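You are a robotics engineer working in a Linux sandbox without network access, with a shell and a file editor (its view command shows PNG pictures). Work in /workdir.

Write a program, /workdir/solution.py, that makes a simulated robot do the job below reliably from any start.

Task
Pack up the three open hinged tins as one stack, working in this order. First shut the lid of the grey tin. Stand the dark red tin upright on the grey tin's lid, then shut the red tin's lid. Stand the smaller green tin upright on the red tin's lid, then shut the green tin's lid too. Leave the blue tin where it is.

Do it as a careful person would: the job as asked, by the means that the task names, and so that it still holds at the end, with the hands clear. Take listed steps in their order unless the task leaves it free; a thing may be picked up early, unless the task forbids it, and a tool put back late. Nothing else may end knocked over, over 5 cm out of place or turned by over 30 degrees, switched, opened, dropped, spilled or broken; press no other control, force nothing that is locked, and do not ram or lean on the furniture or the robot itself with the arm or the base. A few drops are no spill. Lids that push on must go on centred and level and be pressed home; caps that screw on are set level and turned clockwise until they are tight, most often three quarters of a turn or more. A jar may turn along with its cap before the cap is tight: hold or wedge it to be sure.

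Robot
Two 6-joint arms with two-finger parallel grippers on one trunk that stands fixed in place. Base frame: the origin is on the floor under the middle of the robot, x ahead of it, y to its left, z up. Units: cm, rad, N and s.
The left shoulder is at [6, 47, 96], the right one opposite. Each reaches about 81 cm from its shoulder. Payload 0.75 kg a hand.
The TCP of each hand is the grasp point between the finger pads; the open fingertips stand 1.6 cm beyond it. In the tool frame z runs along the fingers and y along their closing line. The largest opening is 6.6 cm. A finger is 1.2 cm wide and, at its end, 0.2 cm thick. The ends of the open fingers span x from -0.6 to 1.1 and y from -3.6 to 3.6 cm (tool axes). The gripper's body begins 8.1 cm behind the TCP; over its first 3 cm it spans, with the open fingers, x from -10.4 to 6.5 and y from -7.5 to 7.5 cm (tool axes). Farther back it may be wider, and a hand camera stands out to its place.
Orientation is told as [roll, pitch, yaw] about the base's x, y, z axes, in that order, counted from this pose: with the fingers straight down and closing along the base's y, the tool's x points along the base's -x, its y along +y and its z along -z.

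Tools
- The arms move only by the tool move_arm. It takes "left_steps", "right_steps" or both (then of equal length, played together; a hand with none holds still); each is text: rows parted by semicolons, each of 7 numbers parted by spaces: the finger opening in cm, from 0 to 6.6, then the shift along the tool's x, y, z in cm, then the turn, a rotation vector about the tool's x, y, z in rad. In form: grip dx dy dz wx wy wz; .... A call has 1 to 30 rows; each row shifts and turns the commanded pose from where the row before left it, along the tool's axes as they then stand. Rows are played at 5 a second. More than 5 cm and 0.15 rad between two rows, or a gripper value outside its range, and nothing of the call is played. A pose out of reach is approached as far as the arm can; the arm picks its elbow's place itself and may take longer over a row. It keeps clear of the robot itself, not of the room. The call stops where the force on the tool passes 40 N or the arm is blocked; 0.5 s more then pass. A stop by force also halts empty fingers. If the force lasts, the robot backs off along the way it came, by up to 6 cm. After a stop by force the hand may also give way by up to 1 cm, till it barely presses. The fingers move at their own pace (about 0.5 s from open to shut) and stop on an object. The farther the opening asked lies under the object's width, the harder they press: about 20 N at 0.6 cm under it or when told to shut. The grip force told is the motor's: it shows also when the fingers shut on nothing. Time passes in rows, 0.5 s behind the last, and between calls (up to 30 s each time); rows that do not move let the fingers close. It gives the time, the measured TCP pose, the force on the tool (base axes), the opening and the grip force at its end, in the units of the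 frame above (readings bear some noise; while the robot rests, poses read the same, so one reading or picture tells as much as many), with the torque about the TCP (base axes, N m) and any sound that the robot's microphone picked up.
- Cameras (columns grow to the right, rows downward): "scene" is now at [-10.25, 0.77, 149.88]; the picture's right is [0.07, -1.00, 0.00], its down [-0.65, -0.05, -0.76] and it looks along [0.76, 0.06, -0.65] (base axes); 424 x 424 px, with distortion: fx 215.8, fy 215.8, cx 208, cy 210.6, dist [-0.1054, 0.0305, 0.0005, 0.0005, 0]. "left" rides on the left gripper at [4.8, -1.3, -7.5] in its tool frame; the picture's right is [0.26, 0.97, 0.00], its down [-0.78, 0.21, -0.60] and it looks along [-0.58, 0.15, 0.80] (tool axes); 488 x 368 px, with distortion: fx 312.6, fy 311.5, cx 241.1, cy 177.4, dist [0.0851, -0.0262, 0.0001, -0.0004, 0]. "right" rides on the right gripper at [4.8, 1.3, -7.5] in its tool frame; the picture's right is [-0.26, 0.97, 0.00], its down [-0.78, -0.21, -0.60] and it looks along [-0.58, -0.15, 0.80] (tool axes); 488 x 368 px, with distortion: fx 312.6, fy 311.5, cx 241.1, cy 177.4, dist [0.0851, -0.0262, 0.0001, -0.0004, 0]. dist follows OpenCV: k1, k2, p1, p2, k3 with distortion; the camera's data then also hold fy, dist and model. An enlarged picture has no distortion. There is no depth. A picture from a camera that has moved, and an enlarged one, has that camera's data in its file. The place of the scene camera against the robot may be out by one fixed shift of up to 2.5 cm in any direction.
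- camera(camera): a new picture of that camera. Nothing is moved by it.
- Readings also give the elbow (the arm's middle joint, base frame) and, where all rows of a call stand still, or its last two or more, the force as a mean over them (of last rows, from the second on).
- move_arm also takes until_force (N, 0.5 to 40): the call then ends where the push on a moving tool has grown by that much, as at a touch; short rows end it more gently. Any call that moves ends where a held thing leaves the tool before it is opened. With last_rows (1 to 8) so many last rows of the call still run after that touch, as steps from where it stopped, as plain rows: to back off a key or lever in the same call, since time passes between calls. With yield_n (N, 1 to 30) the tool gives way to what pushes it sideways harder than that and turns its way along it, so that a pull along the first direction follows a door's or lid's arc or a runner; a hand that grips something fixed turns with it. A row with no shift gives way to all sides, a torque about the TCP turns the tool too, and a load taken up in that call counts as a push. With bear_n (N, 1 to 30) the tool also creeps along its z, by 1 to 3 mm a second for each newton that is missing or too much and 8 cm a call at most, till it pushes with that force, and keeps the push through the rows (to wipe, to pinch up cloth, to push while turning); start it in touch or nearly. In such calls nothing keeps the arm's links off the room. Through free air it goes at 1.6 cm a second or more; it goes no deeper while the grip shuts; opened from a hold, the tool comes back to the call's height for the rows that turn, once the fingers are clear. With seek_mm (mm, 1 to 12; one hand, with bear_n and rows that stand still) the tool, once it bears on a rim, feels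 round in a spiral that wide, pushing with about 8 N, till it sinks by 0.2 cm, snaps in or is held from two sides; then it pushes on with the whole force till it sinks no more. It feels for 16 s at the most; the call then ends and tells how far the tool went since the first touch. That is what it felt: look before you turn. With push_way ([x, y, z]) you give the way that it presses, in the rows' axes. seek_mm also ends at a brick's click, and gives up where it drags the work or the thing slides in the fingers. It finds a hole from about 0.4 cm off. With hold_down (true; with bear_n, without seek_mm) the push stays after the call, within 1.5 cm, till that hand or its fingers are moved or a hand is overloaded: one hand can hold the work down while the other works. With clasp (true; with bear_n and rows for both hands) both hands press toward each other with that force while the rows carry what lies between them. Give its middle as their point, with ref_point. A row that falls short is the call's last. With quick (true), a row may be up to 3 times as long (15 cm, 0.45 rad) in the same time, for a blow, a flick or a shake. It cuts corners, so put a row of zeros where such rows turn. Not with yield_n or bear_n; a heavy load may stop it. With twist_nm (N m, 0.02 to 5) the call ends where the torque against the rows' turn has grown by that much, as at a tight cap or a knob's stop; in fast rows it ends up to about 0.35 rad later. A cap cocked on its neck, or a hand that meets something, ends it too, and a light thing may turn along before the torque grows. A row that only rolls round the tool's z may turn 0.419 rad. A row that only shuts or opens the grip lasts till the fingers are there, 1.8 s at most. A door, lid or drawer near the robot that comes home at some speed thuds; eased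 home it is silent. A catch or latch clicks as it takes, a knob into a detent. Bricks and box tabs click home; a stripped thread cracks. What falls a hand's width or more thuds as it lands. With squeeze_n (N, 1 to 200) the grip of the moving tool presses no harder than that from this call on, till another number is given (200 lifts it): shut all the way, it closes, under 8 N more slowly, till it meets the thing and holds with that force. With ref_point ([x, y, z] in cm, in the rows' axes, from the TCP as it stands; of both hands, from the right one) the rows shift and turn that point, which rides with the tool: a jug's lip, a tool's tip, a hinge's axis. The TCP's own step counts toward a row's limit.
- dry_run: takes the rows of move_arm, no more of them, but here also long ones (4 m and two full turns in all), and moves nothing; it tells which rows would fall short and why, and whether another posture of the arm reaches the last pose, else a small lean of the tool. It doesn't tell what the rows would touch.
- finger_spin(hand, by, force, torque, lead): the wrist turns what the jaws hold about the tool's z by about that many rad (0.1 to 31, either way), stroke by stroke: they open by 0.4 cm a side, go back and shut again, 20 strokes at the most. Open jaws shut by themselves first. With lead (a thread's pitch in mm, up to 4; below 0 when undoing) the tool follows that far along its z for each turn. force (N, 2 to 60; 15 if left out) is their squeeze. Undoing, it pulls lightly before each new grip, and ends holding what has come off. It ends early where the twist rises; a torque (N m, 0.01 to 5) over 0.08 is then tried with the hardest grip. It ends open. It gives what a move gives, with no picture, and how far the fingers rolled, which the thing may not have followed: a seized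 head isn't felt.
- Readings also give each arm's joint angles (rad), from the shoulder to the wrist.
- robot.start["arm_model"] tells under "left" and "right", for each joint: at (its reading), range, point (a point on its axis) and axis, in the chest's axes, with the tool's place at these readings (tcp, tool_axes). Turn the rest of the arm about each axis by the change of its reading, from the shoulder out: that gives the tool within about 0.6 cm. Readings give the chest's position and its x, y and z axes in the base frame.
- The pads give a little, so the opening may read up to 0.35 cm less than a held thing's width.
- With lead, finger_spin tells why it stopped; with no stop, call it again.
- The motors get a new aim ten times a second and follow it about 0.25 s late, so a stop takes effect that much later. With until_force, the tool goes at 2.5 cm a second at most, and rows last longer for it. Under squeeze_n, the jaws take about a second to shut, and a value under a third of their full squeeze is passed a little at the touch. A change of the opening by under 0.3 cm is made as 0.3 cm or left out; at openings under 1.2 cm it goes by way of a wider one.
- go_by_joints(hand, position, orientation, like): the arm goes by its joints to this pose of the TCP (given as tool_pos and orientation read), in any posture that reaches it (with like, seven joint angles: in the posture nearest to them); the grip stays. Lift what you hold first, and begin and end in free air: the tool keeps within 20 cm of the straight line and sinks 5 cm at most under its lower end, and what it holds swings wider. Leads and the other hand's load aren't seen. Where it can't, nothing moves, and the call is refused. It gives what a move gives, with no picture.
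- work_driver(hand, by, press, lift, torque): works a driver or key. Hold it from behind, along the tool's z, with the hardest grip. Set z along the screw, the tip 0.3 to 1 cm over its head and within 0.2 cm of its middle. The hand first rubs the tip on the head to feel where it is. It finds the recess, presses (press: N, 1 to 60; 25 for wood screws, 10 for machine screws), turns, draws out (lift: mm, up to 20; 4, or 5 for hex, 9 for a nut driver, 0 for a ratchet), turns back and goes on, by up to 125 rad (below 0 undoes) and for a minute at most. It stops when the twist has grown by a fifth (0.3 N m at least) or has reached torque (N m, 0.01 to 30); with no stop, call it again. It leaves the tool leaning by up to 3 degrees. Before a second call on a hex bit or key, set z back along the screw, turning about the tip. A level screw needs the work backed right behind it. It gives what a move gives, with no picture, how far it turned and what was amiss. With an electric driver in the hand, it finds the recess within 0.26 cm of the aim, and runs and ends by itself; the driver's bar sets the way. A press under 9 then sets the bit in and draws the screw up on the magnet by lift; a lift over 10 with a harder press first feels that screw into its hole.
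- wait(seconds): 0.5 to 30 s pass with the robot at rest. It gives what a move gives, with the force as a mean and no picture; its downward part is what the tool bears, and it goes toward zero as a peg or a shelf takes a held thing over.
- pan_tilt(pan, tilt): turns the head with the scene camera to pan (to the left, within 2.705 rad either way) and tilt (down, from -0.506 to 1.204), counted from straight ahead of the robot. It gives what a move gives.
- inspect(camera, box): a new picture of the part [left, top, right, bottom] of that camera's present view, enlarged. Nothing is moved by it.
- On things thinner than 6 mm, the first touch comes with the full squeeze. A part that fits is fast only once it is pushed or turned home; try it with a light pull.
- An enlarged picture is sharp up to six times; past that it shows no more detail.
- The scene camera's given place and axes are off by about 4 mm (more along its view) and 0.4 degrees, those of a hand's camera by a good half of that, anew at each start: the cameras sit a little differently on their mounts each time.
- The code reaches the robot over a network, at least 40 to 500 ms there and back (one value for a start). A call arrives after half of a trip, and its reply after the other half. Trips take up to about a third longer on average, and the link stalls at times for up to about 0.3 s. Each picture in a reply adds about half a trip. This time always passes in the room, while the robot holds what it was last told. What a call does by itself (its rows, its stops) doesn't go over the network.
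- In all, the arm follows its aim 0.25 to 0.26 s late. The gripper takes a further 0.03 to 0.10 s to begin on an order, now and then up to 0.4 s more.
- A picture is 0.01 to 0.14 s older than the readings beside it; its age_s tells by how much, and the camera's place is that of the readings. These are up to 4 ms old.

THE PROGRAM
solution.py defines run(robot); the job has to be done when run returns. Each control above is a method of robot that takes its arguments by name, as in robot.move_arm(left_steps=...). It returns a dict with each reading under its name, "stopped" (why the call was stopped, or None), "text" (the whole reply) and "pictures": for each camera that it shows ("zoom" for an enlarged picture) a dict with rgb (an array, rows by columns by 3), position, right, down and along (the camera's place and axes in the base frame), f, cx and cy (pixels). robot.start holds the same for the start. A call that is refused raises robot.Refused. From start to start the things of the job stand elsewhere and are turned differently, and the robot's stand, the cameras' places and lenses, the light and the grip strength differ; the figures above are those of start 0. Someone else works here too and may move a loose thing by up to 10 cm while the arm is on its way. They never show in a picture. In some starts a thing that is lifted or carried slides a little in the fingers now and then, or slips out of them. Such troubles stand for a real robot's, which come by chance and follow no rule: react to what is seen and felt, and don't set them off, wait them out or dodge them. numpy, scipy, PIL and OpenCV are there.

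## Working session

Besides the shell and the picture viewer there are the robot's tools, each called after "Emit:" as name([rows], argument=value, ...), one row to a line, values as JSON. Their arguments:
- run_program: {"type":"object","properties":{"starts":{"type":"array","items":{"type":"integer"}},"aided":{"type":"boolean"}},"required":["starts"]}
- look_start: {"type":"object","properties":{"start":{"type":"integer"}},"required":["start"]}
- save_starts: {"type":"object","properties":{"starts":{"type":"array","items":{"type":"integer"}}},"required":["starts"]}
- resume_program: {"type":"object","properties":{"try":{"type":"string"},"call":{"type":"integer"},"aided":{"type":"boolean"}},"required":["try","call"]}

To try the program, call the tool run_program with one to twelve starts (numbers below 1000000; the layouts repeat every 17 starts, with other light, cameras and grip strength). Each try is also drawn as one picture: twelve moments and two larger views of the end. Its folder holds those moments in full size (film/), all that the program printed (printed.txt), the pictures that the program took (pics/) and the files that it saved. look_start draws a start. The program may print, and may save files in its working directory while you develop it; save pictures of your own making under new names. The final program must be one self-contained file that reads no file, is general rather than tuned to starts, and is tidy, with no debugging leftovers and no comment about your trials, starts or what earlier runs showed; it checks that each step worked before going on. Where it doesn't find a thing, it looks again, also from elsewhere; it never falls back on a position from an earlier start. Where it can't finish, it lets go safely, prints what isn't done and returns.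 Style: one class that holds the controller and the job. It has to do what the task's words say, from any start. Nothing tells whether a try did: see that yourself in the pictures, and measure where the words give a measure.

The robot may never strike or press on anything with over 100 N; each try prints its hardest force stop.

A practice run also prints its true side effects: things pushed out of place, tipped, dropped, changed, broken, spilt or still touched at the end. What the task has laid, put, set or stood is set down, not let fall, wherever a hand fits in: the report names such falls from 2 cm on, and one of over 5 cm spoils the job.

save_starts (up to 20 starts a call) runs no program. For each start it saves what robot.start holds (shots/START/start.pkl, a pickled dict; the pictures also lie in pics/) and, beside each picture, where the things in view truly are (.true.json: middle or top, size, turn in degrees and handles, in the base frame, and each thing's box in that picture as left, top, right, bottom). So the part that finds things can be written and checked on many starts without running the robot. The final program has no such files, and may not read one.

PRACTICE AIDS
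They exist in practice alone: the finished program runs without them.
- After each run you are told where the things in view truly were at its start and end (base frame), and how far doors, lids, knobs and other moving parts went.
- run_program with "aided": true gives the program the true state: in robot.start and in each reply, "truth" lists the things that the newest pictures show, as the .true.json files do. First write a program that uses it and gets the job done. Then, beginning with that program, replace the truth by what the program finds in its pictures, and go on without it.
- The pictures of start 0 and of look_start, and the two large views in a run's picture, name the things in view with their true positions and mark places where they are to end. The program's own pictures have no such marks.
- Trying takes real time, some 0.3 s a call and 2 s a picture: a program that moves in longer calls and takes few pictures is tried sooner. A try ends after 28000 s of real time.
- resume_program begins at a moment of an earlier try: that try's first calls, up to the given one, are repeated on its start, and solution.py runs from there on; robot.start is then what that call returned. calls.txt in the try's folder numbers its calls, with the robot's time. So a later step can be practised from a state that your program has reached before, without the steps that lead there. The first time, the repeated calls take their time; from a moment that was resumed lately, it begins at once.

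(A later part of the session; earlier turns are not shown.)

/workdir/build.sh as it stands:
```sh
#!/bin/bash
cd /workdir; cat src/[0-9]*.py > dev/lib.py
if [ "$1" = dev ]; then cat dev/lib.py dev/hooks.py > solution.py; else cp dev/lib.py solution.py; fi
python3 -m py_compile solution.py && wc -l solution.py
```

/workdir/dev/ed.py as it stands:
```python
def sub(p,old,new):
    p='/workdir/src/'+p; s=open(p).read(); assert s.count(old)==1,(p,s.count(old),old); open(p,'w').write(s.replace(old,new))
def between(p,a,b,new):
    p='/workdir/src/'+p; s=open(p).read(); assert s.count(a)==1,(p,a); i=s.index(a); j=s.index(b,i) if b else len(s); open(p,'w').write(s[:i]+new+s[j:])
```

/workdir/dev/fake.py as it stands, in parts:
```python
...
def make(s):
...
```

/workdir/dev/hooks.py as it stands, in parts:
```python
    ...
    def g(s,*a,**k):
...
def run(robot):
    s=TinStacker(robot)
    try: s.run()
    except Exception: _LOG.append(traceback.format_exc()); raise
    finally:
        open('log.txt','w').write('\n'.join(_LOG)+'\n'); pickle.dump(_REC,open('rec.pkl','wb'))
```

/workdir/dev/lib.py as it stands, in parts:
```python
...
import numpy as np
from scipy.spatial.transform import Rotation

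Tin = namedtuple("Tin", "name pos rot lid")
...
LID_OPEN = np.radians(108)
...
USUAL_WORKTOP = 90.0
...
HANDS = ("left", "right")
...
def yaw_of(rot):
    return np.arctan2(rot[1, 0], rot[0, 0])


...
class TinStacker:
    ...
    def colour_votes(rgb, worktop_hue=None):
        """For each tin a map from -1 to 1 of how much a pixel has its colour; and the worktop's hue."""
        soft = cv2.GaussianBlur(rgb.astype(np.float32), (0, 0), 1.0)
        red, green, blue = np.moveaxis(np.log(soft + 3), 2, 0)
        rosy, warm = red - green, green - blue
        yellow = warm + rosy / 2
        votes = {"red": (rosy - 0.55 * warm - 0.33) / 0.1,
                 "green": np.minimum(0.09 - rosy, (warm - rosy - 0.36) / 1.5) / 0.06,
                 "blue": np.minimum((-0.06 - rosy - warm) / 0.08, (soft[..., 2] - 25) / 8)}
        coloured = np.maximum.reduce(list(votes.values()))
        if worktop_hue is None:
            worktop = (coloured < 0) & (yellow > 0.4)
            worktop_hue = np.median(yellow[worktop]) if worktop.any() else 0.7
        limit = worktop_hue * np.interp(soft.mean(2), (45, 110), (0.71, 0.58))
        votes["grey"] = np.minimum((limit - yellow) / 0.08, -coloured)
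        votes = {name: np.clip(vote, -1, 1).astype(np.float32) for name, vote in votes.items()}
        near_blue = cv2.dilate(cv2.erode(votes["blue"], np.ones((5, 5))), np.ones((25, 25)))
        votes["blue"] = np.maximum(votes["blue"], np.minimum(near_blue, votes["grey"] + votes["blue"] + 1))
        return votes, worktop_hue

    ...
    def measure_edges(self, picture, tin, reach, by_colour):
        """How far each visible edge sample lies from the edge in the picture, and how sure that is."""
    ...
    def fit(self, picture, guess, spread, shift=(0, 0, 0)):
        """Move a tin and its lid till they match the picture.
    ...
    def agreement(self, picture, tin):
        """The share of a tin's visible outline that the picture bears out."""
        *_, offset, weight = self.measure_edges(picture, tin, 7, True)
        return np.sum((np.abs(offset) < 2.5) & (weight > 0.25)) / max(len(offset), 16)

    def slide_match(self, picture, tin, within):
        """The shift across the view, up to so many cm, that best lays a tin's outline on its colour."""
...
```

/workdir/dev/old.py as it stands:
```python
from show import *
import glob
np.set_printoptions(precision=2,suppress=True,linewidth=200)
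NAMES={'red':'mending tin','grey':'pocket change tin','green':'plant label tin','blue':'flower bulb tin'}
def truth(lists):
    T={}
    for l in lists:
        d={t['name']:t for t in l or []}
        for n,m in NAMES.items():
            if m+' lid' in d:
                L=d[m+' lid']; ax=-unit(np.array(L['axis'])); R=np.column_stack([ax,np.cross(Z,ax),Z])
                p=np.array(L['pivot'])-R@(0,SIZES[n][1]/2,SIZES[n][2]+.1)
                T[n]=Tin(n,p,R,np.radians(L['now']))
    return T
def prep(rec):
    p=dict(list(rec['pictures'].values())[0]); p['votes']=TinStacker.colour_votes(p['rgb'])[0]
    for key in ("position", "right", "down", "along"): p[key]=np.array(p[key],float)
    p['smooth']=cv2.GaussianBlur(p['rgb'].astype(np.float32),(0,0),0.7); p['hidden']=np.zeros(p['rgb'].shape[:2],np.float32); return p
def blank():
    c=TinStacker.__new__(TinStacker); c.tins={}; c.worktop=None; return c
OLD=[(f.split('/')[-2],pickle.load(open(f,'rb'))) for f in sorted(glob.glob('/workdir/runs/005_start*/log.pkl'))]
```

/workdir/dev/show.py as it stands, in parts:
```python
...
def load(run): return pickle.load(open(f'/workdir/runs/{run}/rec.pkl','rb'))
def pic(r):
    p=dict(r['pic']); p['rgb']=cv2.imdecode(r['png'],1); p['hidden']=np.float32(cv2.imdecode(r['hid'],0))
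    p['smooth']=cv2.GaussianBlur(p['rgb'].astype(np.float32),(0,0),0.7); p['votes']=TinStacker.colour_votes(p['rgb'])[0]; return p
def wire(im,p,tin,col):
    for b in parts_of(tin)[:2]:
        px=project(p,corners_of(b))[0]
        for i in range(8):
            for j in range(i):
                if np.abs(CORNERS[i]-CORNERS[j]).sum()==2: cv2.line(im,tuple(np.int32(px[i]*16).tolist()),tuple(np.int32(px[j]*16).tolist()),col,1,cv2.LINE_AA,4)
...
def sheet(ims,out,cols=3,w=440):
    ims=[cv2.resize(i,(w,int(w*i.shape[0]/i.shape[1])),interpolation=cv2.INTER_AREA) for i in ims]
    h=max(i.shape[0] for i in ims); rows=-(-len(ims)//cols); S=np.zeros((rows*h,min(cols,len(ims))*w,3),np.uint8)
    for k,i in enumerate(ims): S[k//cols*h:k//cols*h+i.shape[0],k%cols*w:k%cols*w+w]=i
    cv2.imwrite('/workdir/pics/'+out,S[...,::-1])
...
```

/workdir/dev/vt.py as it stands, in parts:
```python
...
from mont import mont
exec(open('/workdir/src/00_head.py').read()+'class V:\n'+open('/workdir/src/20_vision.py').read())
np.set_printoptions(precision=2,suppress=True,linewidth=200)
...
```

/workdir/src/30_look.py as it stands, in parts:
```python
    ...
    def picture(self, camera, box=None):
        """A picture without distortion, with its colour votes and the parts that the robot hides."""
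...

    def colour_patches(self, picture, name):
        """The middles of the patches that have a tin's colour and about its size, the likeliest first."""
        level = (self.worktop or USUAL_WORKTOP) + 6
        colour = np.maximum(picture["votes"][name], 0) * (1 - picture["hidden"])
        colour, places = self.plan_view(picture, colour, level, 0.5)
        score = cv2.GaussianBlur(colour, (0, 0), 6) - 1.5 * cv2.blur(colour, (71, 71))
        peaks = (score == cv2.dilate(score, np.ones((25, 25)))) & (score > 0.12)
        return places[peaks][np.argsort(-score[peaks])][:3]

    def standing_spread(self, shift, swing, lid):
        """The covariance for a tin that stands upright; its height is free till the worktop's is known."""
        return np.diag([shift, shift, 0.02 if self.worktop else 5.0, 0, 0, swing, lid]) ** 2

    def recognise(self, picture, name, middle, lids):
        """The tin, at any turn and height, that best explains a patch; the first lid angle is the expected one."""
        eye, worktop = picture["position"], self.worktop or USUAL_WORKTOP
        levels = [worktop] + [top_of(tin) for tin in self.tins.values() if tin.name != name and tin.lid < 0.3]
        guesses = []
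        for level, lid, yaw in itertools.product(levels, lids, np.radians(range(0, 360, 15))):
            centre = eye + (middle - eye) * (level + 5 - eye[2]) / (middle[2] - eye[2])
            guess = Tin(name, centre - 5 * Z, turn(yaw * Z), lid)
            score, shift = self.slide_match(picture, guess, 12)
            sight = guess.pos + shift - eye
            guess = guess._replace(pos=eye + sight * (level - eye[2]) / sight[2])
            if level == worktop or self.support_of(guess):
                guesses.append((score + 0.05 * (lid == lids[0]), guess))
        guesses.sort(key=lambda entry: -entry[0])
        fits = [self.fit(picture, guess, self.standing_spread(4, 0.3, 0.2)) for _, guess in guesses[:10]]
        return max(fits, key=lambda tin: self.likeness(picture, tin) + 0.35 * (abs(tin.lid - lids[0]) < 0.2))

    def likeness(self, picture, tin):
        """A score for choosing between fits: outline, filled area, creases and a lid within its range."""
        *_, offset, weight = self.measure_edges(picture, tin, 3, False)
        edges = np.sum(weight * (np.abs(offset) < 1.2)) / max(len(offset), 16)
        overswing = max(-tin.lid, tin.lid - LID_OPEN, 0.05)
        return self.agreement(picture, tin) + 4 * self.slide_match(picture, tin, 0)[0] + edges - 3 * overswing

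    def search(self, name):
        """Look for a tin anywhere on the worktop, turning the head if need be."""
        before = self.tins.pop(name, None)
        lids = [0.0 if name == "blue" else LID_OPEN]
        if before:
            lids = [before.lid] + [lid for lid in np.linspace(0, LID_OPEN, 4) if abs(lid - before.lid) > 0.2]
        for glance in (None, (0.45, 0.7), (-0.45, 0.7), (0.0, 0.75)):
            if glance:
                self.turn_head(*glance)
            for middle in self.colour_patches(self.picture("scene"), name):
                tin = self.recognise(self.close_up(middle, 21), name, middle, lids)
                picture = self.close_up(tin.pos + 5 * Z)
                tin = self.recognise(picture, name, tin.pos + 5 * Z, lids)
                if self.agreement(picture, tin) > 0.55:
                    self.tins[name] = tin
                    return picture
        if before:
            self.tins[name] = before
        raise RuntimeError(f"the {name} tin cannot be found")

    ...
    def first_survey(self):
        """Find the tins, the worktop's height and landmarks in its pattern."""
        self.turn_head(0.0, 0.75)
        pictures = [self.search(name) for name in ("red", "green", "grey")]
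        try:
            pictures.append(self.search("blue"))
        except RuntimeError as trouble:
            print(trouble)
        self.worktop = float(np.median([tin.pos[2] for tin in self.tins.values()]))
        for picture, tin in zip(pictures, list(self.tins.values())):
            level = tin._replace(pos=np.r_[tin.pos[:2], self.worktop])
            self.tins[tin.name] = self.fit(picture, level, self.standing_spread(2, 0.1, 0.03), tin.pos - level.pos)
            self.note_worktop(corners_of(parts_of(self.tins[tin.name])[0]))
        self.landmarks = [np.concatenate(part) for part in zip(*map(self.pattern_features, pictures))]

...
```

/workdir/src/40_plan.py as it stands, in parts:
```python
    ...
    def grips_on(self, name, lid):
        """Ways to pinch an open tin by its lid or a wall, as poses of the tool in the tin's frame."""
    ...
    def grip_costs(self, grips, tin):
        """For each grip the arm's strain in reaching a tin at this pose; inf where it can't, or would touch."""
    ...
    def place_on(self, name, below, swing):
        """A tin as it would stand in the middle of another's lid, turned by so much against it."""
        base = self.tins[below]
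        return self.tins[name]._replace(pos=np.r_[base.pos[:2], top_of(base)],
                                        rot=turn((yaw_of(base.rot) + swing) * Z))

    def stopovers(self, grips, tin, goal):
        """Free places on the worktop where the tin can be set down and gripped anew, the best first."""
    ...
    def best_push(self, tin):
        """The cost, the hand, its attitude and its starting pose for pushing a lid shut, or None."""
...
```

```bash
cd /workdir && cut -c1-170 runs/007_start2/log.txt; grep -m3 stopovers runs/007_start0/log.txt
```

```text
   2.4    mv l [ 27.99  46.99 118.01] err [ 0.41  0.15 -0.24] 1.1 F 16 str 0.77
   3.6  search#3  red [32.3  23.15 91.46] yaw 90.1 tilt 0.0 lid 107.9 ag 0.92  TRUE [31.8, 23.0] foot 91.45 yaw 90.0 tilt 0 lid 108.0 
   3.6  search#6  green [ 39.97 -15.77  91.71] yaw -13.6 tilt 0.0 lid 108.4 ag 1.00  TRUE [39.6, -15.3] foot 91.45 yaw -14.0 tilt 0 lid 108.0 
   3.6  search#9  grey [34.55  4.9  91.14] yaw 90.0 tilt 0.0 lid 107.7 ag 0.75  lid 108.0 
   3.6  search#12  blue [56.02  4.75 92.18] yaw -90.0 tilt 0.0 lid -0.3 ag 0.94  
  13.1    mv l [ 20.16  17.41 116.59] err [-0.45  0.24 -0.1 ] 1.5 F 18 str 0.23
  13.1  locate#13 left True [ 0.65 -0.22  0.69] [-0.5  -3.09 -0.91]
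  16.4    mv l [ 28.64  46.77 118.7 ] err [ 0.68 -0.41 -0.33] 1.3 F 15 str 0.72
  16.4  track#14 True green [ 40.07 -15.79  91.59] yaw -13.6 tilt 0.0 lid 108.4 ag 1.00  TRUE [39.6, -15.3] foot 91.45 yaw -14.0 tilt 0 lid 108.0 
  16.4  track#15 True red [32.22 23.07 91.59] yaw 90.1 tilt 0.0 lid 108.0 ag 0.93  TRUE [31.8, 23.0] foot 91.45 yaw 90.0 tilt 0 lid 108.0 
  16.4  track#16 True grey [34.17  4.76 91.58] yaw 89.8 tilt 0.0 lid 107.6 ag 0.98  lid 108.0 
  16.4  track#17 True blue [56.74  4.77 91.59] yaw -89.7 tilt 0.0 lid -0.2 ag 0.86  
  16.4 SHUT grey call 22
  22.0    mv r [ 19.21   3.52 108.91] err [-0.18 -0.22 -0.93] 1.5 F 18 str 0.14
  22.0  locate#18 right False [ 0.65 -0.22  0.69] [0. 0. 0.]
  22.0  moved?#19 False grey [34.17  4.76 91.58] yaw 89.8 tilt 0.0 lid 107.6 ag 0.00  TRUE [33.8, 5.0] foot 91.45 yaw 90.0 tilt 0 lid 108.0 
  24.3    jaws r 0.0 0.0 25.9
  26.0    mv r [ 22.38   4.37 103.62] err [-0.06  0.19  0.63] 0.6 F 7 str 0.04
  26.8    mv r [ 22.38   4.37 103.62] err [0.05 0.09 0.15] 0.3 F 7 str 0.01
  29.8    mv r [ 32.91   4.59 105.12] err [ 0.02 -0.37 -0.62] 0.6 F 19 str 0.16
  31.5    mv r [ 34.27   4.58 102.39] err [0.06 0.27 0.64] 0.5 F 6 str 0.18
  33.7    ~ heard: thud
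  33.7    mv r [ 34.35   4.58 100.42] err [ 0.12 -0.08 -0.07] 0.6 F 6 str 0.07
  35.1    mv r [34.21  4.58 99.77] err [ 0.19 -0.02  0.04] 0.3 F 7 str 0.03
  37.0    mv r [ 31.83   3.95 106.39] err [ 0.1   0.15 -2.66] 2.4 F 8 str 0.14
  41.4    mv r [ 28.64 -47.23 118.7 ] err [ 0.11 -0.8   0.02] 2.8 F 9 str 0.79
  43.1  track#20 True green [ 40.07 -15.79  91.59] yaw -13.6 tilt 0.0 lid 108.4 ag 1.00  TRUE [39.6, -15.3] foot 91.45 yaw -14.0 tilt 0 lid 108.0 
  43.1  track#21 True red [32.22 23.07 91.59] yaw 90.1 tilt 0.0 lid 108.1 ag 0.92  TRUE [31.8, 23.0] foot 91.45 yaw 90.0 tilt 0 lid 108.0 
  43.1  track#22 True grey [34.28  4.76 91.58] yaw 89.9 tilt 0.0 lid 0.9 ag 1.00  lid -0.0 
  43.1  track#23 True blue [56.83  4.79 91.59] yaw -89.9 tilt 0.0 lid -0.5 ag 1.00  
  43.1 STACK red grey call 39
  43.1 MOVE red left [ 0.    6.87 11.92] z [-0.34 -0.29 -0.89] x [ 0.94 -0.11 -0.33] 6.0
  48.2    mv l [ 23.3   25.45 109.76] err [-0.35  0.35 -0.39] 0.7 F 12 str 0.00
  48.2  locate#24 left True [ 0.55 -0.01  0.91] [ 0.36 -3.28 -1.58]
  50.8    mv l [ 23.3   25.45 109.76] err [-0.06 -0.03 -0.05] 0.3 F 14 str 0.00
  50.8  moved?#25 False red [32.22 23.07 91.59] yaw 90.1 tilt 0.0 lid 108.1 ag 0.91  TRUE [31.8, 23.0] foot 91.45 yaw 90.0 tilt 0 lid 108.0 
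  52.5    mv l [ 24.33  24.25 106.64] err [ 0.08 -0.13  0.68] 0.4 F 9 str 0.00
  53.4    mv l [ 24.33  24.25 106.64] err [ 0.14 -0.05 -0.  ] 0.1 F 8 str 0.00
  53.4  moved?#26 False red [32.22 23.07 91.59] yaw 90.1 tilt 0.0 lid 108.1 ag 0.89  TRUE [31.8, 23.0] foot 91.45 yaw 90.0 tilt 0 lid 108.0 
  55.3    mv l [ 25.35  23.06 103.51] err [-0.15 -0.02 -0.04] 0.2 F 8 str 0.00
  56.7    jaws l 0.0 0.66 32.9
  58.1    mv l [ 25.22  23.06 106.18] err [-0.18  0.12 -1.  ] 1.5 F 13 str 0.00
  59.4    mv l [ 25.22  23.06 106.18] err [ 0.13 -0.03 -0.39] 0.8 F 12 str 0.00
  59.4  held#27  red [31.91 23.1  93.93] yaw 89.3 tilt 0.9 lid 107.9 ag 0.87  TRUE [31.6, 23.1] foot 93.65 yaw 90.0 tilt 1 lid 108.0 w 0.66
  59.4  track#28 True grey [34.27  4.76 91.59] yaw 90.0 tilt 0.0 lid 0.9 ag 1.00  TRUE [33.8, 5.0] foot 91.45 yaw 90.0 tilt 0 lid -0.0 w 0.66
  61.6    mv l [ 25.49  21.88 112.24] err [-0.4   0.46  0.82] 1.5 F 16 str 0.00
  62.8    mv l [ 25.49  21.88 112.24] err [ 0.03 -0.06 -0.1 ] 0.4 F 14 str 0.00
  62.8  held#29  red [ 32.13  22.04 100.39] yaw 90.3 tilt 1.0 lid 107.7 ag 1.00  TRUE [31.8, 22.0] foot 100.05 yaw 90.0 tilt 1 lid 108.0 w 0.66
  62.8  track#30 True grey [34.27  4.76 91.59] yaw 90.0 tilt 0.0 lid 0.8 ag 1.00  TRUE [33.8, 5.0] foot 91.45 yaw 90.0 tilt 0 lid -0.0 w 0.66
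  66.2    mv l [ 27.49   4.69 112.54] err [ 0.25 -0.26 -0.09] 0.4 F 22 str 0.14
  66.2  held#31  red [ 34.23   4.   101.01] yaw 90.0 tilt 0.3 lid 107.5 ag 1.00  TRUE [33.9, 4.2] foot 100.65 yaw 90.0 tilt 0 lid 108.0 w 0.66
  66.2  track#32 True grey [34.24  4.79 91.59] yaw 89.6 tilt 0.0 lid 0.7 ag 0.92  TRUE [33.8, 5.0] foot 91.45 yaw 90.0 tilt 0 lid -0.0 w 0.66
  68.2    mv l [ 27.71   5.22 110.77] err [ 0.16 -0.64 -0.88] 1.2 F 21 str 0.00
  69.5    mv l [ 27.71   5.22 110.77] err [-0.11  0.06 -0.12] 0.0 F 22 str 0.00
  69.5  held#33  red [34.16  4.63 99.12] yaw 88.7 tilt 0.6 lid 107.3 ag 1.00  TRUE [33.8, 5.0] foot 98.85 yaw 89.0 tilt 0 lid 108.0 w 0.66
  70.7    mv l [ 27.7    5.22 110.02] err [0.03 0.12 0.37] 0.8 F 17 str 0.00
  71.7    mv l [ 27.7    5.22 110.02] err [-0.03  0.36  0.26] 0.3 F 15 str 0.00
  72.5    mv l [ 27.7    5.22 110.02] err [-0.1   0.22  0.36] 0.4 F 7 str 0.00
  72.5  held#34  red [33.77  5.11 99.05] yaw 91.4 tilt 0.5 lid 107.4 ag 1.00  TRUE [33.7, 5.2] foot 98.55 yaw 90.0 tilt 0 lid 108.0 w 0.66
  74.4    mv l [ 27.6    5.44 109.08] err [ 0.06 -0.3   0.46] 0.8 F 10 str 0.00
  74.4  held#35  red [34.08  4.6  98.26] yaw 89.9 tilt 0.8 lid 107.1 ag 1.00  TRUE [33.8, 4.9] foot 97.75 yaw 90.0 tilt 0 lid 108.0 w 0.66
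  76.0    mv l [ 27.66   5.14 108.94] err [ 0.03 -0.05  0.51] 0.8 F 20 str 0.00
  76.0  held#36  red [34.28  4.46 98.12] yaw 89.2 tilt 1.2 lid 107.0 ag 1.00  TRUE [33.9, 4.8] foot 97.75 yaw 89.0 tilt 0 lid 108.0 w 0.66
  76.0  release  TRUE [33.9, 4.8] foot 97.75 yaw 89.0 tilt 0 lid 108.0
  79.2    mv l [ 27.04   5.81 111.01] err [ 0.16 -0.16 -1.46] 2.0 F 10 str 0.00
  81.0    mv l [ 25.51   7.5  115.47] err [-0.14  0.02 -0.5 ] 0.5 F 10 str 0.00
  85.0    mv l [ 28.59  46.88 118.81] err [ 0.5   0.51 -0.04] 2.9 F 14 str 0.72
  86.3  track#37 True green [ 40.07 -15.79  91.59] yaw -13.7 tilt 0.0 lid 108.4 ag 1.00  TRUE [39.6, -15.3] foot 91.45 yaw -14.0 tilt 0 lid 108.0 
  86.3  track#38 True red [34.44  4.59 97.86] yaw 89.7 tilt 0.0 lid 107.5 ag 0.80  TRUE [33.9, 4.8] foot 97.75 yaw 89.0 tilt 0 lid 107.4 
  86.3  track#39 True grey [34.27  4.86 91.59] yaw 90.0 tilt 0.0 lid -8.4 ag 0.92  lid -0.0 
  86.3  track#40 True blue [56.75  4.77 91.6 ] yaw -89.9 tilt 0.0 lid -0.3 ag 0.86  
  86.3 SHUT red call 80
  91.0    mv l [ 19.49   5.92 115.2 ] err [-0.51  0.28 -0.42] 1.4 F 17 str 0.00
  91.0  locate#41 left False [ 0.6  -0.11  0.8 ] [0. 0. 0.]
  91.0  moved?#42 False red [34.44  4.59 97.86] yaw 89.7 tilt 0.0 lid 107.5 ag 0.69  TRUE [33.9, 4.8] foot 97.75 yaw 89.0 tilt 0 lid 107.4 
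  93.5    jaws l 0.0 0.0 25.9
  95.4    mv l [ 22.66   5.08 109.91] err [-0.04 -0.22  0.43] 1.0 F 8 str 0.00
  98.5    mv l [ 33.18   4.77 111.4 ] err [-0.03  0.28 -0.55] 0.7 F 18 str 0.00
 100.1    mv l [ 34.54   4.76 108.67] err [-0.03 -0.31  0.83] 0.8 F 8 str 0.00
 102.5    ~ heard: thud
 102.5    mv l [ 34.62   4.76 106.7 ] err [ 0.15  0.   -0.2 ] 0.2 F 8 str 0.00
 104.0    mv l [ 34.48   4.76 106.05] err [ 0.14  0.06 -0.01] 0.3 F 9 str 0.00
 105.8    mv l [ 32.11   5.4  112.67] err [-0.05 -0.31 -2.32] 2.4 F 10 str 0.00
 109.7    mv l [ 28.59  46.88 118.81] err [ 0.47  0.53 -0.6 ] 2.6 F 9 str 0.72
 111.3  track#43 True green [ 40.07 -15.8   91.59] yaw -13.6 tilt 0.0 lid 108.4 ag 1.00  TRUE [39.6, -15.3] foot 91.45 yaw -14.0 tilt 0 lid 108.0 
 111.3  track#44 True red [34.45  4.56 97.87] yaw 89.4 tilt 0.0 lid 0.9 ag 0.93  TRUE [33.9, 4.8] foot 97.75 yaw 89.0 tilt 0 lid -0.0 
 111.3  track#45 True grey [34.26  4.85 91.59] yaw 89.9 tilt 0.0 lid -13.3 ag 0.92  lid -0.0 
 111.3  track#46 True blue [56.82  4.78 91.6 ] yaw -90.2 tilt 0.0 lid -0.5 ag 0.82  
 111.3 STACK green red call 96
 111.3 MOVE green right [ 1.   -3.85  5.  ] z [ 0.77  0.   -0.64] x [-0.64 -0.   -0.77] 4.4
 115.9    mv r [ 34.92 -18.51 101.09] err [ 0.09 -0.11  0.12] 0.7 F 5 str 0.00
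 115.9  locate#47 right True [0.37 0.21 0.88] [ 2.03 -2.98 -0.51]
 118.4    mv r [ 34.92 -18.51 101.09] err [-0.18 -0.18 -0.44] 0.6 F 9 str 0.00
 118.4  moved?#48 False green [ 40.07 -15.8   91.59] yaw -13.6 tilt 0.0 lid 108.4 ag 1.00  TRUE [39.6, -15.3] foot 91.45 yaw -14.0 tilt 0 lid 108.0 
 120.1    mv r [ 37.53 -19.14  98.84] err [-0.03 -0.02  0.25] 0.4 F 11 str 0.00
 120.1  moved?#49 False green [ 40.07 -15.8   91.59] yaw -13.6 tilt 0.0 lid 108.4 ag 1.00  TRUE [39.6, -15.3] foot 91.45 yaw -14.0 tilt 0 lid 108.0 
 122.0    mv r [ 40.13 -19.77  96.59] err [0.19 0.38 0.45] 0.9 F 7 str 0.00
 122.8    mv r [ 40.13 -19.77  96.59] err [0.1  0.14 0.04] 0.2 F 5 str 0.00
 124.3    jaws r 0.0 0.23 33.3
 125.8    mv r [ 40.15 -19.81  99.33] err [-0.1  -0.16 -2.11] 2.7 F 11 str 0.00
 127.2    mv r [ 40.15 -19.81  99.33] err [-0.09 -0.09 -0.06] 0.2 F 11 str 0.00
 127.2  held#50  green [ 39.97 -15.81  94.39] yaw -14.1 tilt 1.0 lid 108.4 ag 1.00  TRUE [39.6, -15.3] foot 94.15 yaw -14.0 tilt 1 lid 108.0 w 0.23
 127.2  track#51 True red [34.46  4.56 97.87] yaw 89.3 tilt 0.0 lid 0.9 ag 0.93  TRUE [33.9, 4.8] foot 97.75 yaw 89.0 tilt 0 lid -0.0 w 0.23
 130.7    mv r [ 40.51 -13.11 111.24] err [-0.15 -0.03 -0.27] 0.6 F 9 str 0.00
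 130.7  held#52  green [ 37.72  -9.77 106.43] yaw 15.8 tilt 2.7 lid 108.2 ag 0.72  TRUE [37.7, -9.3] foot 105.85 yaw 16.0 tilt 2 lid 108.0 w 0.23
 130.7  track#53 True red [34.45  4.57 97.87] yaw 89.2 tilt 0.0 lid 0.9 ag 0.93  TRUE [33.9, 4.8] foot 97.75 yaw 89.0 tilt 0 lid -0.0 w 0.23
 134.7    mv r [ 38.49   5.94 111.49] err [ 0.08 -0.48  2.36] 1.9 F 27 str 0.96
 136.2    mv r [ 38.49   5.94 111.49] err [ 0.1  -0.06  0.6 ] 0.8 F 7 str 0.92
 137.0    mv r [ 38.49   5.94 111.49] err [ 0.01 -0.04 -0.31] 0.4 F 8 str 0.88
 137.0  held#54  green [ 33.66   4.8  106.1 ] yaw 89.1 tilt 3.8 lid 108.2 ag 0.84  TRUE [33.8, 5.2] foot 105.35 yaw 89.0 tilt 4 lid 108.0 w 0.23
 137.0  track#55 True red [34.45  4.59 97.87] yaw 89.2 tilt 0.0 lid 1.1 ag 0.83  TRUE [33.9, 4.8] foot 97.75 yaw 89.0 tilt 0 lid -0.0 w 0.23
 138.9    mv r [ 38.94   5.62 111.05] err [ 0.05  0.54 -0.91] 1.3 F 26 str 0.78
 140.1    mv r [ 38.94   5.62 111.05] err [-0.02  0.22 -0.87] 0.8 F 24 str 0.76
 141.3    mv r [ 38.94   5.62 111.05] err [ 0.18 -0.03 -0.81] 0.7 F 16 str 0.75
 141.3  held#56  green [ 34.5    4.53 104.97] yaw 89.9 tilt 0.5 lid 107.8 ag 0.93  TRUE [34.5, 4.8] foot 104.15 yaw 89.0 tilt 1 lid 108.0 w 0.23
 142.5    mv r [ 39.06   5.56 110.95] err [ 0.08 -0.04 -0.3 ] 0.7 F 10 str 0.78
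 143.3    mv r [ 39.06   5.56 110.95] err [ 0.05 -0.15  0.38] 0.3 F 12 str 0.76
 144.1    mv r [ 39.06   5.56 110.95] err [ 0.05 -0.07  0.1 ] 0.4 F 30 str 0.74
 144.1  held#57  green [ 34.55   4.53 105.67] yaw 89.0 tilt 0.3 lid 107.8 ag 0.90  TRUE [34.4, 4.8] foot 104.95 yaw 89.0 tilt 0 lid 108.0 w 0.23
 145.8    mv r [ 39.03   5.58 110.1 ] err [-0.04 -0.    0.13] 0.3 F 28 str 0.67
 145.8  held#58  green [ 34.42   4.64 104.88] yaw 89.1 tilt 0.3 lid 107.9 ag 0.93  TRUE [34.3, 4.9] foot 104.15 yaw 89.0 tilt 0 lid 108.0 w 0.23
 147.5    mv r [ 38.99   5.57 109.39] err [-0.06  0.03  0.81] 1.0 F 27 str 0.62
 147.5  held#59  green [ 34.37   4.67 104.78] yaw 89.3 tilt 1.0 lid 107.9 ag 0.93  TRUE [34.3, 4.9] foot 104.05 yaw 89.0 tilt 1 lid 108.0 w 0.23
 149.2    mv r [ 38.93   5.6  109.37] err [-0.14 -0.07  0.73] 0.8 F 25 str 0.56
 149.2  held#60  green [ 34.27   4.62 104.7 ] yaw 90.0 tilt 0.6 lid 107.8 ag 0.93  TRUE [34.1, 4.8] foot 104.05 yaw 89.0 tilt 0 lid 108.0 w 0.23
 149.2  release  TRUE [34.1, 4.8] foot 104.05 yaw 89.0 tilt 0 lid 108.0
 152.2    mv r [ 38.69   3.84 111.13] err [ 0.03  0.48 -0.93] 0.9 F 25 str 0.50
 153.8    mv r [ 38.5   -0.22 114.04] err [ 0.12 -0.04  0.29] 0.4 F 23 str 0.33
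 157.9    mv r [ 28.54 -47.02 118.89] err [-0.26 -0.77  0.02] 2.3 F 13 str 0.73
 159.3  track#61 True green [ 34.81   3.36 104.14] yaw 87.6 tilt 0.0 lid 107.6 ag 0.93  TRUE [34.2, 3.6] foot 104.05 yaw 88.0 tilt 0 lid 108.0 
 159.3  track#62 True red [34.41  4.54 97.88] yaw 89.1 tilt 0.0 lid 2.1 ag 0.94  TRUE [33.9, 4.8] foot 97.75 yaw 89.0 tilt 0 lid -0.0 
 159.3  track#63 True grey [34.25  4.83 91.6 ] yaw 89.8 tilt 0.0 lid -15.9 ag 0.92  lid -0.0 
 159.3  track#64 True blue [56.83  4.76 91.6 ] yaw -90.1 tilt 0.0 lid -0.5 ag 0.75  
 159.3 SHUT green call 141
 164.1    mv l [ 21.16   6.22 121.52] err [-0.5   0.49 -0.35] 1.1 F 16 str 0.00
 164.1  locate#65 left False [ 0.55 -0.01  0.88] [0. 0. 0.]
 164.1  moved?#66 False green [ 34.81   3.36 104.14] yaw 87.6 tilt 0.0 lid 107.6 ag 0.62  TRUE [34.2, 3.6] foot 104.05 yaw 88.0 tilt 0 lid 108.0 
 166.4    jaws l 0.0 0.0 25.4
 168.3    mv l [ 24.     4.58 116.23] err [ 0.09 -0.22  0.46] 0.5 F 9 str 0.00
 169.1    mv l [ 24.     4.58 116.23] err [ 0.08 -0.2  -0.33] 0.3 F 10 str 0.00
 171.9    mv l [ 33.5    3.73 117.9 ] err [-0.26  0.29 -0.28] 0.7 F 18 str 0.00
 173.6    mv l [ 34.58   3.69 115.52] err [ 0.04 -0.14  0.8 ] 0.8 F 8 str 0.00
 175.8    mv l [ 34.56   3.69 113.86] err [ 0.28 -0.02  0.03] 0.1 F 7 str 0.00
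 177.2    ~ heard: thud
 177.2    mv l [ 34.42   3.69 113.33] err [ 0.09 -0.02 -0.41] 0.3 F 10 str 0.00
 179.3    mv l [ 32.29   4.92 119.95] err [ 0.08 -0.54 -2.07] 2.2 F 10 str 0.00
 182.9    mv l [ 28.54  46.98 118.89] err [0.46 0.77 0.11] 2.5 F 14 str 0.74
 184.6  track#67 True green [ 34.86   3.32 104.15] yaw 87.3 tilt 0.0 lid 1.1 ag 1.00  TRUE [34.2, 3.6] foot 104.05 yaw 88.0 tilt 0 lid -0.0 
 184.6  track#68 True red [34.44  4.54 97.88] yaw 89.2 tilt 0.0 lid 1.8 ag 0.94  TRUE [33.9, 4.8] foot 97.75 yaw 89.0 tilt 0 lid -0.0 
 184.6  track#69 True grey [34.24  4.83 91.6 ] yaw 89.7 tilt 0.0 lid -17.0 ag 0.92  lid -0.0 
 184.6  track#70 True blue [56.84  4.76 91.6 ] yaw -90.0 tilt 0.0 lid -0.5 ag 0.75  
 132.2  stopovers 0 [] 0.0s
 132.2  stopovers 0 [] 0.3s
 132.2  stopovers 0 [] 0.0s
```

View /workdir/runs/007_start2/film.png

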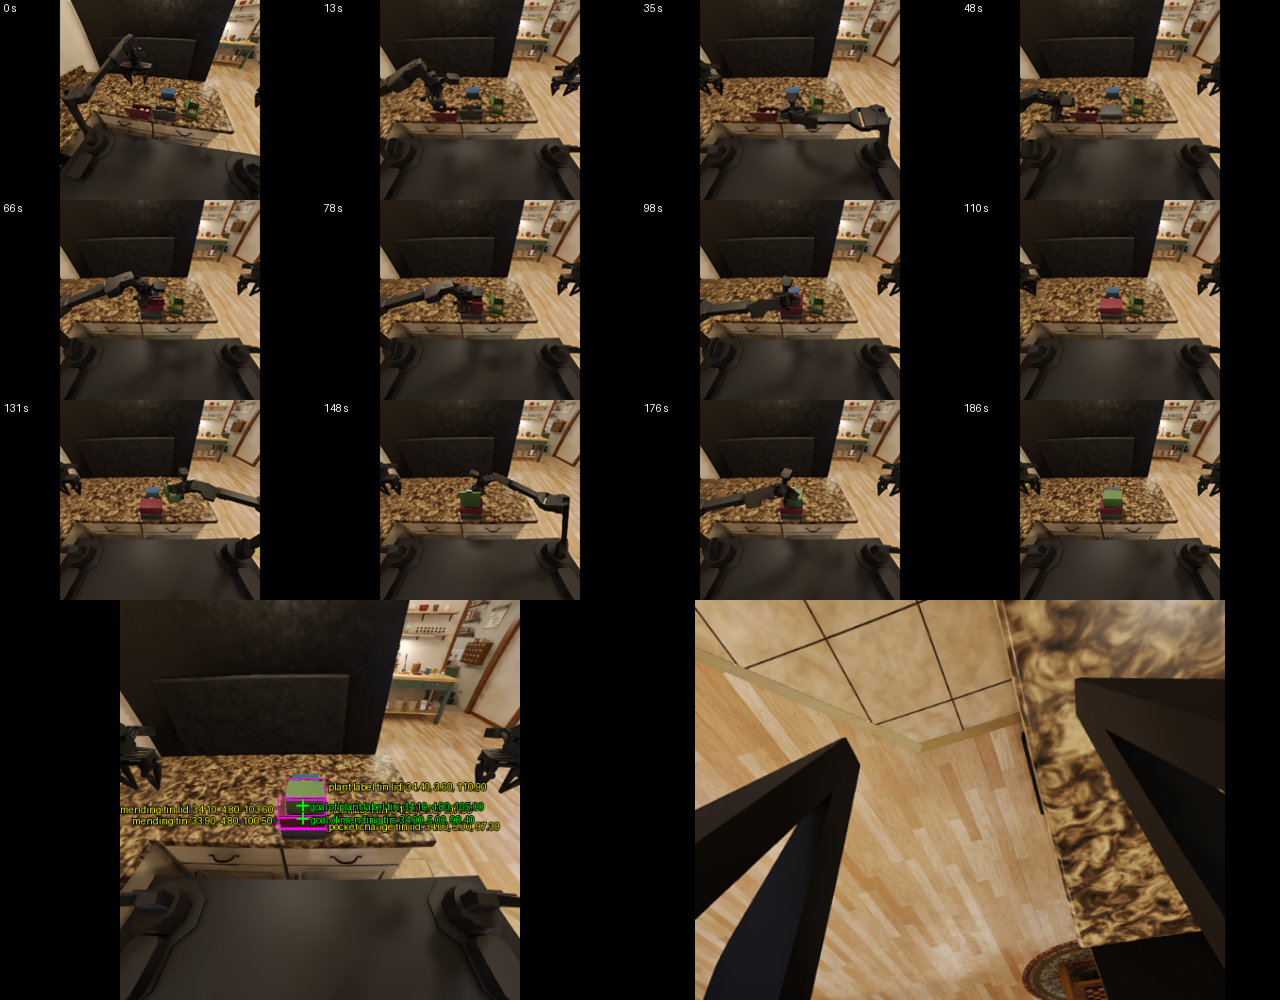

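```bash
cd /workdir && python3 - <<'E'
s=open('/workdir/dev/hooks.py').read()
s=s.replace("pickle.dump(_REC,open('rec.pkl','wb'))","pickle.dump(_REC,open('rec.pkl','wb')); pickle.dump(s.worktop_points,open('hull.pkl','wb'))")
open('/workdir/dev/hooks.py','w').write(s)
E
grep -v " mv " runs/007_start0/log.txt | cut -c1-150 | sed -n '1,8p;30,52p'; grep stopovers runs/007_start0/log.txt | head -5; cd dev; python3 - <<'E'
from fake import *
from show import load
c=make(0); rec=load('007_start0'); r=rec[-1]; c.tins={n:Tin(*t) for n,t in r['tins'].items()}; c.worktop=r['worktop']
for h in HANDS: c.shift[h]=np.array([1.1,1.4,1.6])
tin=c.tins['green']; grips=c.grips_on('green',tin.lid); print(len(grips),tin.lid)
for sw in (0,np.pi):
    goal=c.place_on('green','red',sw); print(c.best_push(goal) is not None, np.isfinite(c.grip_costs(grips,tin)).sum(), np.isfinite(c.grip_costs(grips,goal)).sum(), len(c.stopovers(grips,tin,goal)))
E
```

```text
   1.2  search#3  red [40.02 29.83 92.63] yaw 90.4 tilt 0.0 lid 107.9 ag 0.81  TRUE [38.9, 28.0] foot 91.45 yaw 90.0 tilt 0 lid 108.0 
   1.2  search#6  green [ 41.75 -14.51  91.1 ] yaw -87.8 tilt 0.0 lid 86.1 ag 0.64  TRUE [36.0, -15.5] foot 91.45 yaw -87.0 tilt 0 lid 108.0 
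   1.2  search#9  grey [42.07 11.63 92.6 ] yaw 90.0 tilt 0.0 lid 107.7 ag 0.88  TRUE [40.9, 10.0] foot 91.45 yaw 90.0 tilt 0 lid 108.0 
   1.2  search#12  blue [64.36 11.7  92.8 ] yaw 89.9 tilt 0.0 lid 0.7 ag 0.90  
  14.2  locate#13 left True [0.89 1.22 1.85] [ 0.47 -4.05 -0.45]
  17.5  track#14 True green [ 40.5  -14.24  92.61] yaw -87.9 tilt 0.0 lid 81.6 ag 0.63  TRUE [36.0, -15.5] foot 91.45 yaw -87.0 tilt 0 lid 108.0 
  17.5  track#15 True red [40.03 29.85 92.61] yaw 90.5 tilt 0.0 lid 107.9 ag 0.89  TRUE [38.9, 28.0] foot 91.45 yaw 90.0 tilt 0 lid 108.0 
  17.5  track#16 True grey [42.05 11.64 92.61] yaw 90.0 tilt 0.0 lid 107.7 ag 0.84  lid 108.0 
  76.9  track#32 True grey [42.16 11.64 92.62] yaw 90.5 tilt 0.0 lid 0.2 ag 1.00  TRUE [40.9, 10.0] foot 91.45 yaw 90.0 tilt 0 lid -0.0 w 0.68
  81.6  held#33  red [ 42.14  11.7  100.08] yaw 90.5 tilt 0.7 lid 107.0 ag 0.71  TRUE [41.2, 10.1] foot 98.55 yaw 91.0 tilt 1 lid 108.0 w 0.68
  85.3  held#34  red [ 42.14  11.62 100.03] yaw 90.5 tilt 0.2 lid 106.5 ag 0.93  TRUE [41.2, 10.0] foot 98.55 yaw 91.0 tilt 1 lid 108.0 w 0.68
  88.0  held#35  red [42.01 11.61 99.37] yaw 90.2 tilt 0.8 lid 106.3 ag 1.00  TRUE [41.1, 10.0] foot 97.95 yaw 90.0 tilt 0 lid 108.0 w 0.68
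  89.9  held#36  red [42.26 11.65 99.15] yaw 90.0 tilt 0.1 lid 106.0 ag 1.00  TRUE [41.2, 10.0] foot 97.75 yaw 90.0 tilt 0 lid 108.0 w 0.68
  92.0  held#37  red [42.2  11.64 99.17] yaw 90.0 tilt 0.1 lid 105.4 ag 1.00  TRUE [41.2, 10.0] foot 97.75 yaw 90.0 tilt 0 lid 108.0 w 0.68
  92.0  release  TRUE [41.2, 10.0] foot 97.75 yaw 90.0 tilt 0 lid 108.0
 103.0  track#38 True green [ 40.51 -14.24  92.61] yaw -87.9 tilt 0.0 lid 81.5 ag 0.63  TRUE [36.0, -15.5] foot 91.45 yaw -87.0 tilt 0 lid 108.0 
 103.0  track#39 True red [42.49 11.7  98.9 ] yaw 90.2 tilt 0.0 lid 108.1 ag 0.82  TRUE [41.2, 10.0] foot 97.75 yaw 90.0 tilt 0 lid 108.0 
 103.0  track#40 True grey [42.17 11.66 92.62] yaw 90.5 tilt 0.0 lid -5.6 ag 1.00  lid -0.0 
 103.0  track#41 True blue [64.67 11.74 92.62] yaw 89.7 tilt 0.0 lid 0.8 ag 1.00  
 103.0 SHUT red call 84
 108.4  locate#42 left False [0.99 1.67 1.92] [0. 0. 0.]
 108.4  moved?#43 False red [42.49 11.7  98.9 ] yaw 90.2 tilt 0.0 lid 108.1 ag 0.97  TRUE [41.2, 10.0] foot 97.75 yaw 90.0 tilt 0 lid 108.0 
 111.6    jaws l 0.0 0.0 14.0
 122.8    ~ heard: thud
 132.2  track#44 True green [ 40.5  -14.23  92.61] yaw -87.8 tilt 0.0 lid 81.5 ag 0.63  TRUE [36.0, -15.5] foot 91.45 yaw -87.0 tilt 0 lid 108.0 
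 132.2  track#45 True red [42.51 11.71 98.9 ] yaw 90.2 tilt 0.0 lid 1.0 ag 1.00  TRUE [41.2, 10.0] foot 97.75 yaw 90.0 tilt 0 lid -0.0 
 132.2  track#46 True grey [42.17 11.67 92.63] yaw 90.8 tilt 0.0 lid -12.1 ag 0.92  lid -0.0 
 132.2  track#47 True blue [64.67 11.73 92.62] yaw 89.7 tilt 0.0 lid 0.8 ag 1.00  
 132.2 STACK green red call 101
 132.2  stopovers 0 [] 0.0s
 132.2  stopovers 0 [] 0.3s
 132.2  stopovers 0 [] 0.0s
 132.2  stopovers 0 [] 0.3s
 132.2  stopovers 0 [] 0.0s
 132.2  stopovers 0 [] 0.3s
 132.2  stopovers 0 [] 0.0s
8 1.4242689748771555
True 4 0 0
True 4 3 0
```

```bash
cd /workdir/dev; python3 - <<'E'
from old import *
rec=load('007_start0'); ims=[]
T=truth([r['truth'] for r in rec[:12]])
for i in (5,6):
    p=pic(rec[i]); c=blank(); g=T['green']; g=g._replace(pos=g.pos+(1.1,1.4,1.2))
    t=c.recognise(p,'green',g.pos+5*Z,[LID_OPEN]); t2=c.fit(p,g,c.standing_spread(3,.05,.02))
    for q in (t,t2):
        im=p['rgb'].copy(); wire(im,p,q,(0,255,255)); ims.append(im)
        *_, offset, weight = c.measure_edges(p, q, 3, False)
        print(q.pos-g.pos,c.likeness(p,q),c.agreement(p,q),c.slide_match(p,q,0)[0],np.sum(weight * (np.abs(offset) < 1.2)) / max(len(offset), 16))
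    ims.append(np.uint8(np.dstack([127+127*p['votes']['green']]*3)))
sheet(ims,'s.png',3,400)
E
```

```text
[ 0.19 -0.01 -0.04] 4.237086715096062 0.9361702127659575 0.7568724 0.4234268401596951
[ 0.16  0.   -0.01] 4.215402302782871 0.9347826086956522 0.75522125 0.40973470339507995
[-0.02  0.03  0.25] 4.0769199315360085 0.9047619047619048 0.7472177 0.3784910883346525
[0.04 0.02 0.18] 4.166361289184786 0.9047619047619048 0.75553733 0.3894500600057667
```

View /workdir/pics/s.png

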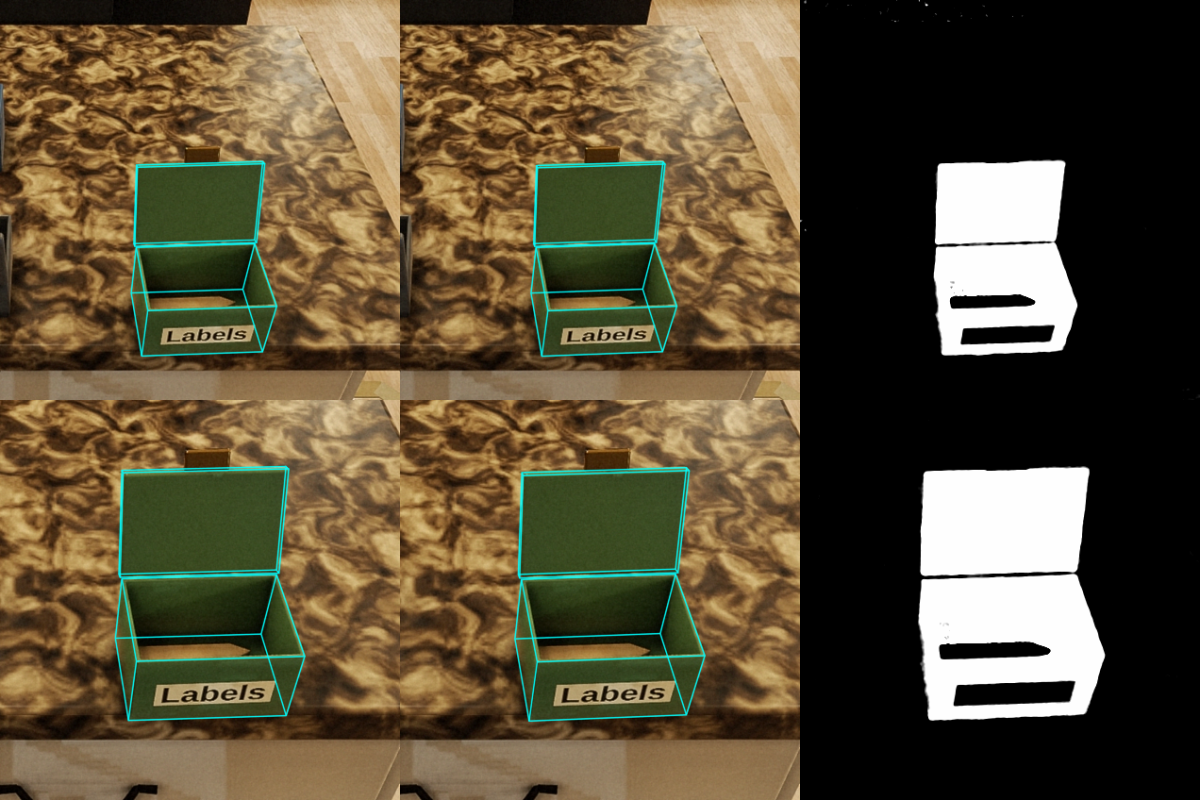

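```bash
cd /workdir/dev; python3 - <<'E'
from ed import *
sub('00_head.py','from scipy.spatial.transform import Rotation','from scipy.ndimage import binary_fill_holes\nfrom scipy.spatial.transform import Rotation')
sub('20_vision.py','''        near_blue =''','''        for name in ("red", "green"):
            holes = binary_fill_holes(votes[name] > 0) & (votes[name] <= 0)
            votes[name][cv2.dilate(np.uint8(holes), np.ones((3, 3))) > 0] = 1
        near_blue =''')
sub('30_look.py','''                tin = self.recognise(picture, name, tin.pos + 5 * Z, lids)
''','''                tin = self.fit(picture, tin, self.standing_spread(2, 0.1, 0.05))
''')
sub('30_look.py','''        eye, worktop = picture["position"], self.worktop or USUAL_WORKTOP
''','''        eye, worktop = picture["position"], self.worktop_guess()
''')
sub('30_look.py','''        level = (self.worktop or USUAL_WORKTOP) + 6
''','''        level = self.worktop_guess() + 6
''')
sub('30_look.py','''    def colour_patches(''','''    def worktop_guess(self):
        return self.worktop or float(np.median([tin.pos[2] for tin in self.tins.values()] or USUAL_WORKTOP))

    def colour_patches(''')
sub('30_look.py','self.worktop = float(np.median([tin.pos[2] for tin in self.tins.values()]))','self.worktop = self.worktop_guess()')
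sub('30_look.py','''self.standing_spread(4, 0.3, 0.2)) for _, guess in guesses[:10]]
''','''self.standing_spread(4, 0.3, 0.1)) for _, guess in guesses[:10]]
''')
E
cd ..; ./build.sh dev; cd dev; cat > trec.py <<'E'
from old import *
import lib
from multiprocessing import Pool
def one(k):
    run,L=OLD[k]; rng=np.random.default_rng(k)
    T=truth([r['truth'] for r in L]); o=[]
    for i,n in ((1,'red'),(2,'grey'),(3,'green')):
        p=prep(L[i]); 
        s=0.72; p['rgb']=cv2.copyMakeBorder(cv2.resize(p['rgb'],None,fx=s,fy=s,interpolation=cv2.INTER_AREA),60,60,60,60,cv2.BORDER_REFLECT); p['f']*=s; p['cx']=(p['cx']+.5)*s-.5+60; p['cy']=(p['cy']+.5)*s-.5+60
        p=prep(dict(pictures=dict(z=p)))
        c=blank(); g=T[n]; ref=c.fit(p,g,c.standing_spread(3,.05,.02),c.slide_match(p,g,4)[1]); e=[]
        for j in range(4):
            lib.USUAL_WORKTOP=ref.pos[2]+(-4,-2,1,3)[j]
            t=c.recognise(p,n,g.pos+5*Z+np.r_[rng.uniform(-6,6,2),0],[LID_OPEN]); e.append(f"{np.linalg.norm(t.pos-ref.pos):.1f}/{abs(np.degrees(yaw_of(g.rot.T@t.rot))):.0f}")
        o.append(n+' '+' '.join(e)+f" ag {c.agreement(p,t):.2f} |")
    return ' '.join([run[4:],*o])
cv2.setNumThreads(1)
print(*Pool(4).map(one,range(12)),sep='\n')
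E
nproc; time python3 trec.py
```

```text
1144 solution.py
2
start18 red 0.1/0 0.1/0 0.0/0 0.0/0 ag 0.89 | grey 0.1/0 0.1/0 0.0/0 0.1/0 ag 1.00 | green 0.2/1 0.1/1 0.0/1 0.1/1 ag 1.00 |
start19 red 0.2/0 0.1/0 0.1/0 0.0/0 ag 0.95 | grey 0.1/0 0.1/0 0.1/0 0.0/0 ag 0.97 | green 0.3/0 0.2/0 0.1/0 0.0/0 ag 1.00 |
start21 red 0.2/0 0.1/0 0.0/0 0.0/0 ag 0.90 | grey 0.1/0 0.0/0 0.0/0 0.0/0 ag 0.97 | green 1.6/0 0.7/0 0.0/0 0.3/1 ag 0.82 |
start23 red 0.2/0 0.2/0 0.0/0 0.0/0 ag 0.92 | grey 0.2/0 0.1/0 0.0/0 0.1/0 ag 1.00 | green 0.2/0 0.1/0 0.0/0 0.1/0 ag 0.88 |
start24 red 1.7/1 1.5/1 1.1/1 0.8/1 ag 0.69 | grey 0.1/0 0.1/1 0.0/0 0.0/0 ag 0.57 | green 0.5/0 0.3/0 0.1/1 0.1/0 ag 1.00 |
start25 red 0.5/0 0.4/0 0.3/0 0.2/0 ag 0.91 | grey 0.1/0 0.1/0 0.0/0 0.0/0 ag 0.90 | green 0.5/0 0.3/0 0.1/0 0.0/0 ag 0.94 |
start26 red 0.2/1 0.2/1 0.1/0 0.1/0 ag 0.96 | grey 0.1/0 0.1/0 0.0/0 0.0/0 ag 1.00 | green 0.3/0 0.3/0 0.2/0 0.1/0 ag 1.00 |
start27 red 0.1/0 0.2/0 0.2/0 0.3/0 ag 0.92 | grey 0.1/1 0.0/1 0.0/1 0.1/1 ag 1.00 | green 0.2/0 0.2/0 0.1/1 0.0/0 ag 1.00 |
start28 red 0.1/0 0.0/0 0.0/0 0.0/0 ag 0.90 | grey 0.0/0 0.0/0 0.2/0 0.3/0 ag 0.97 | green 0.3/0 0.2/1 0.0/1 0.2/1 ag 0.95 |
start31 red 0.2/0 0.1/0 0.0/0 0.0/0 ag 0.93 | grey 0.3/0 0.2/0 0.1/0 0.0/0 ag 1.00 | green 0.2/1 0.1/1 0.0/1 0.0/1 ag 1.00 |
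start32 red 0.2/0 0.2/0 0.1/0 0.0/0 ag 0.89 | grey 0.1/1 0.0/1 0.0/1 0.0/1 ag 1.00 | green 0.5/0 0.4/0 0.1/0 0.0/0 ag 1.00 |
start33 red 0.4/0 0.1/0 0.0/0 0.1/0 ag 0.84 | grey 0.2/0 0.1/0 0.0/0 0.1/0 ag 0.95 | green 0.2/0 0.1/0 0.0/0 0.0/0 ag 1.00 |
real	0m23.363s
user	0m45.893s
sys	0m0.251s
```

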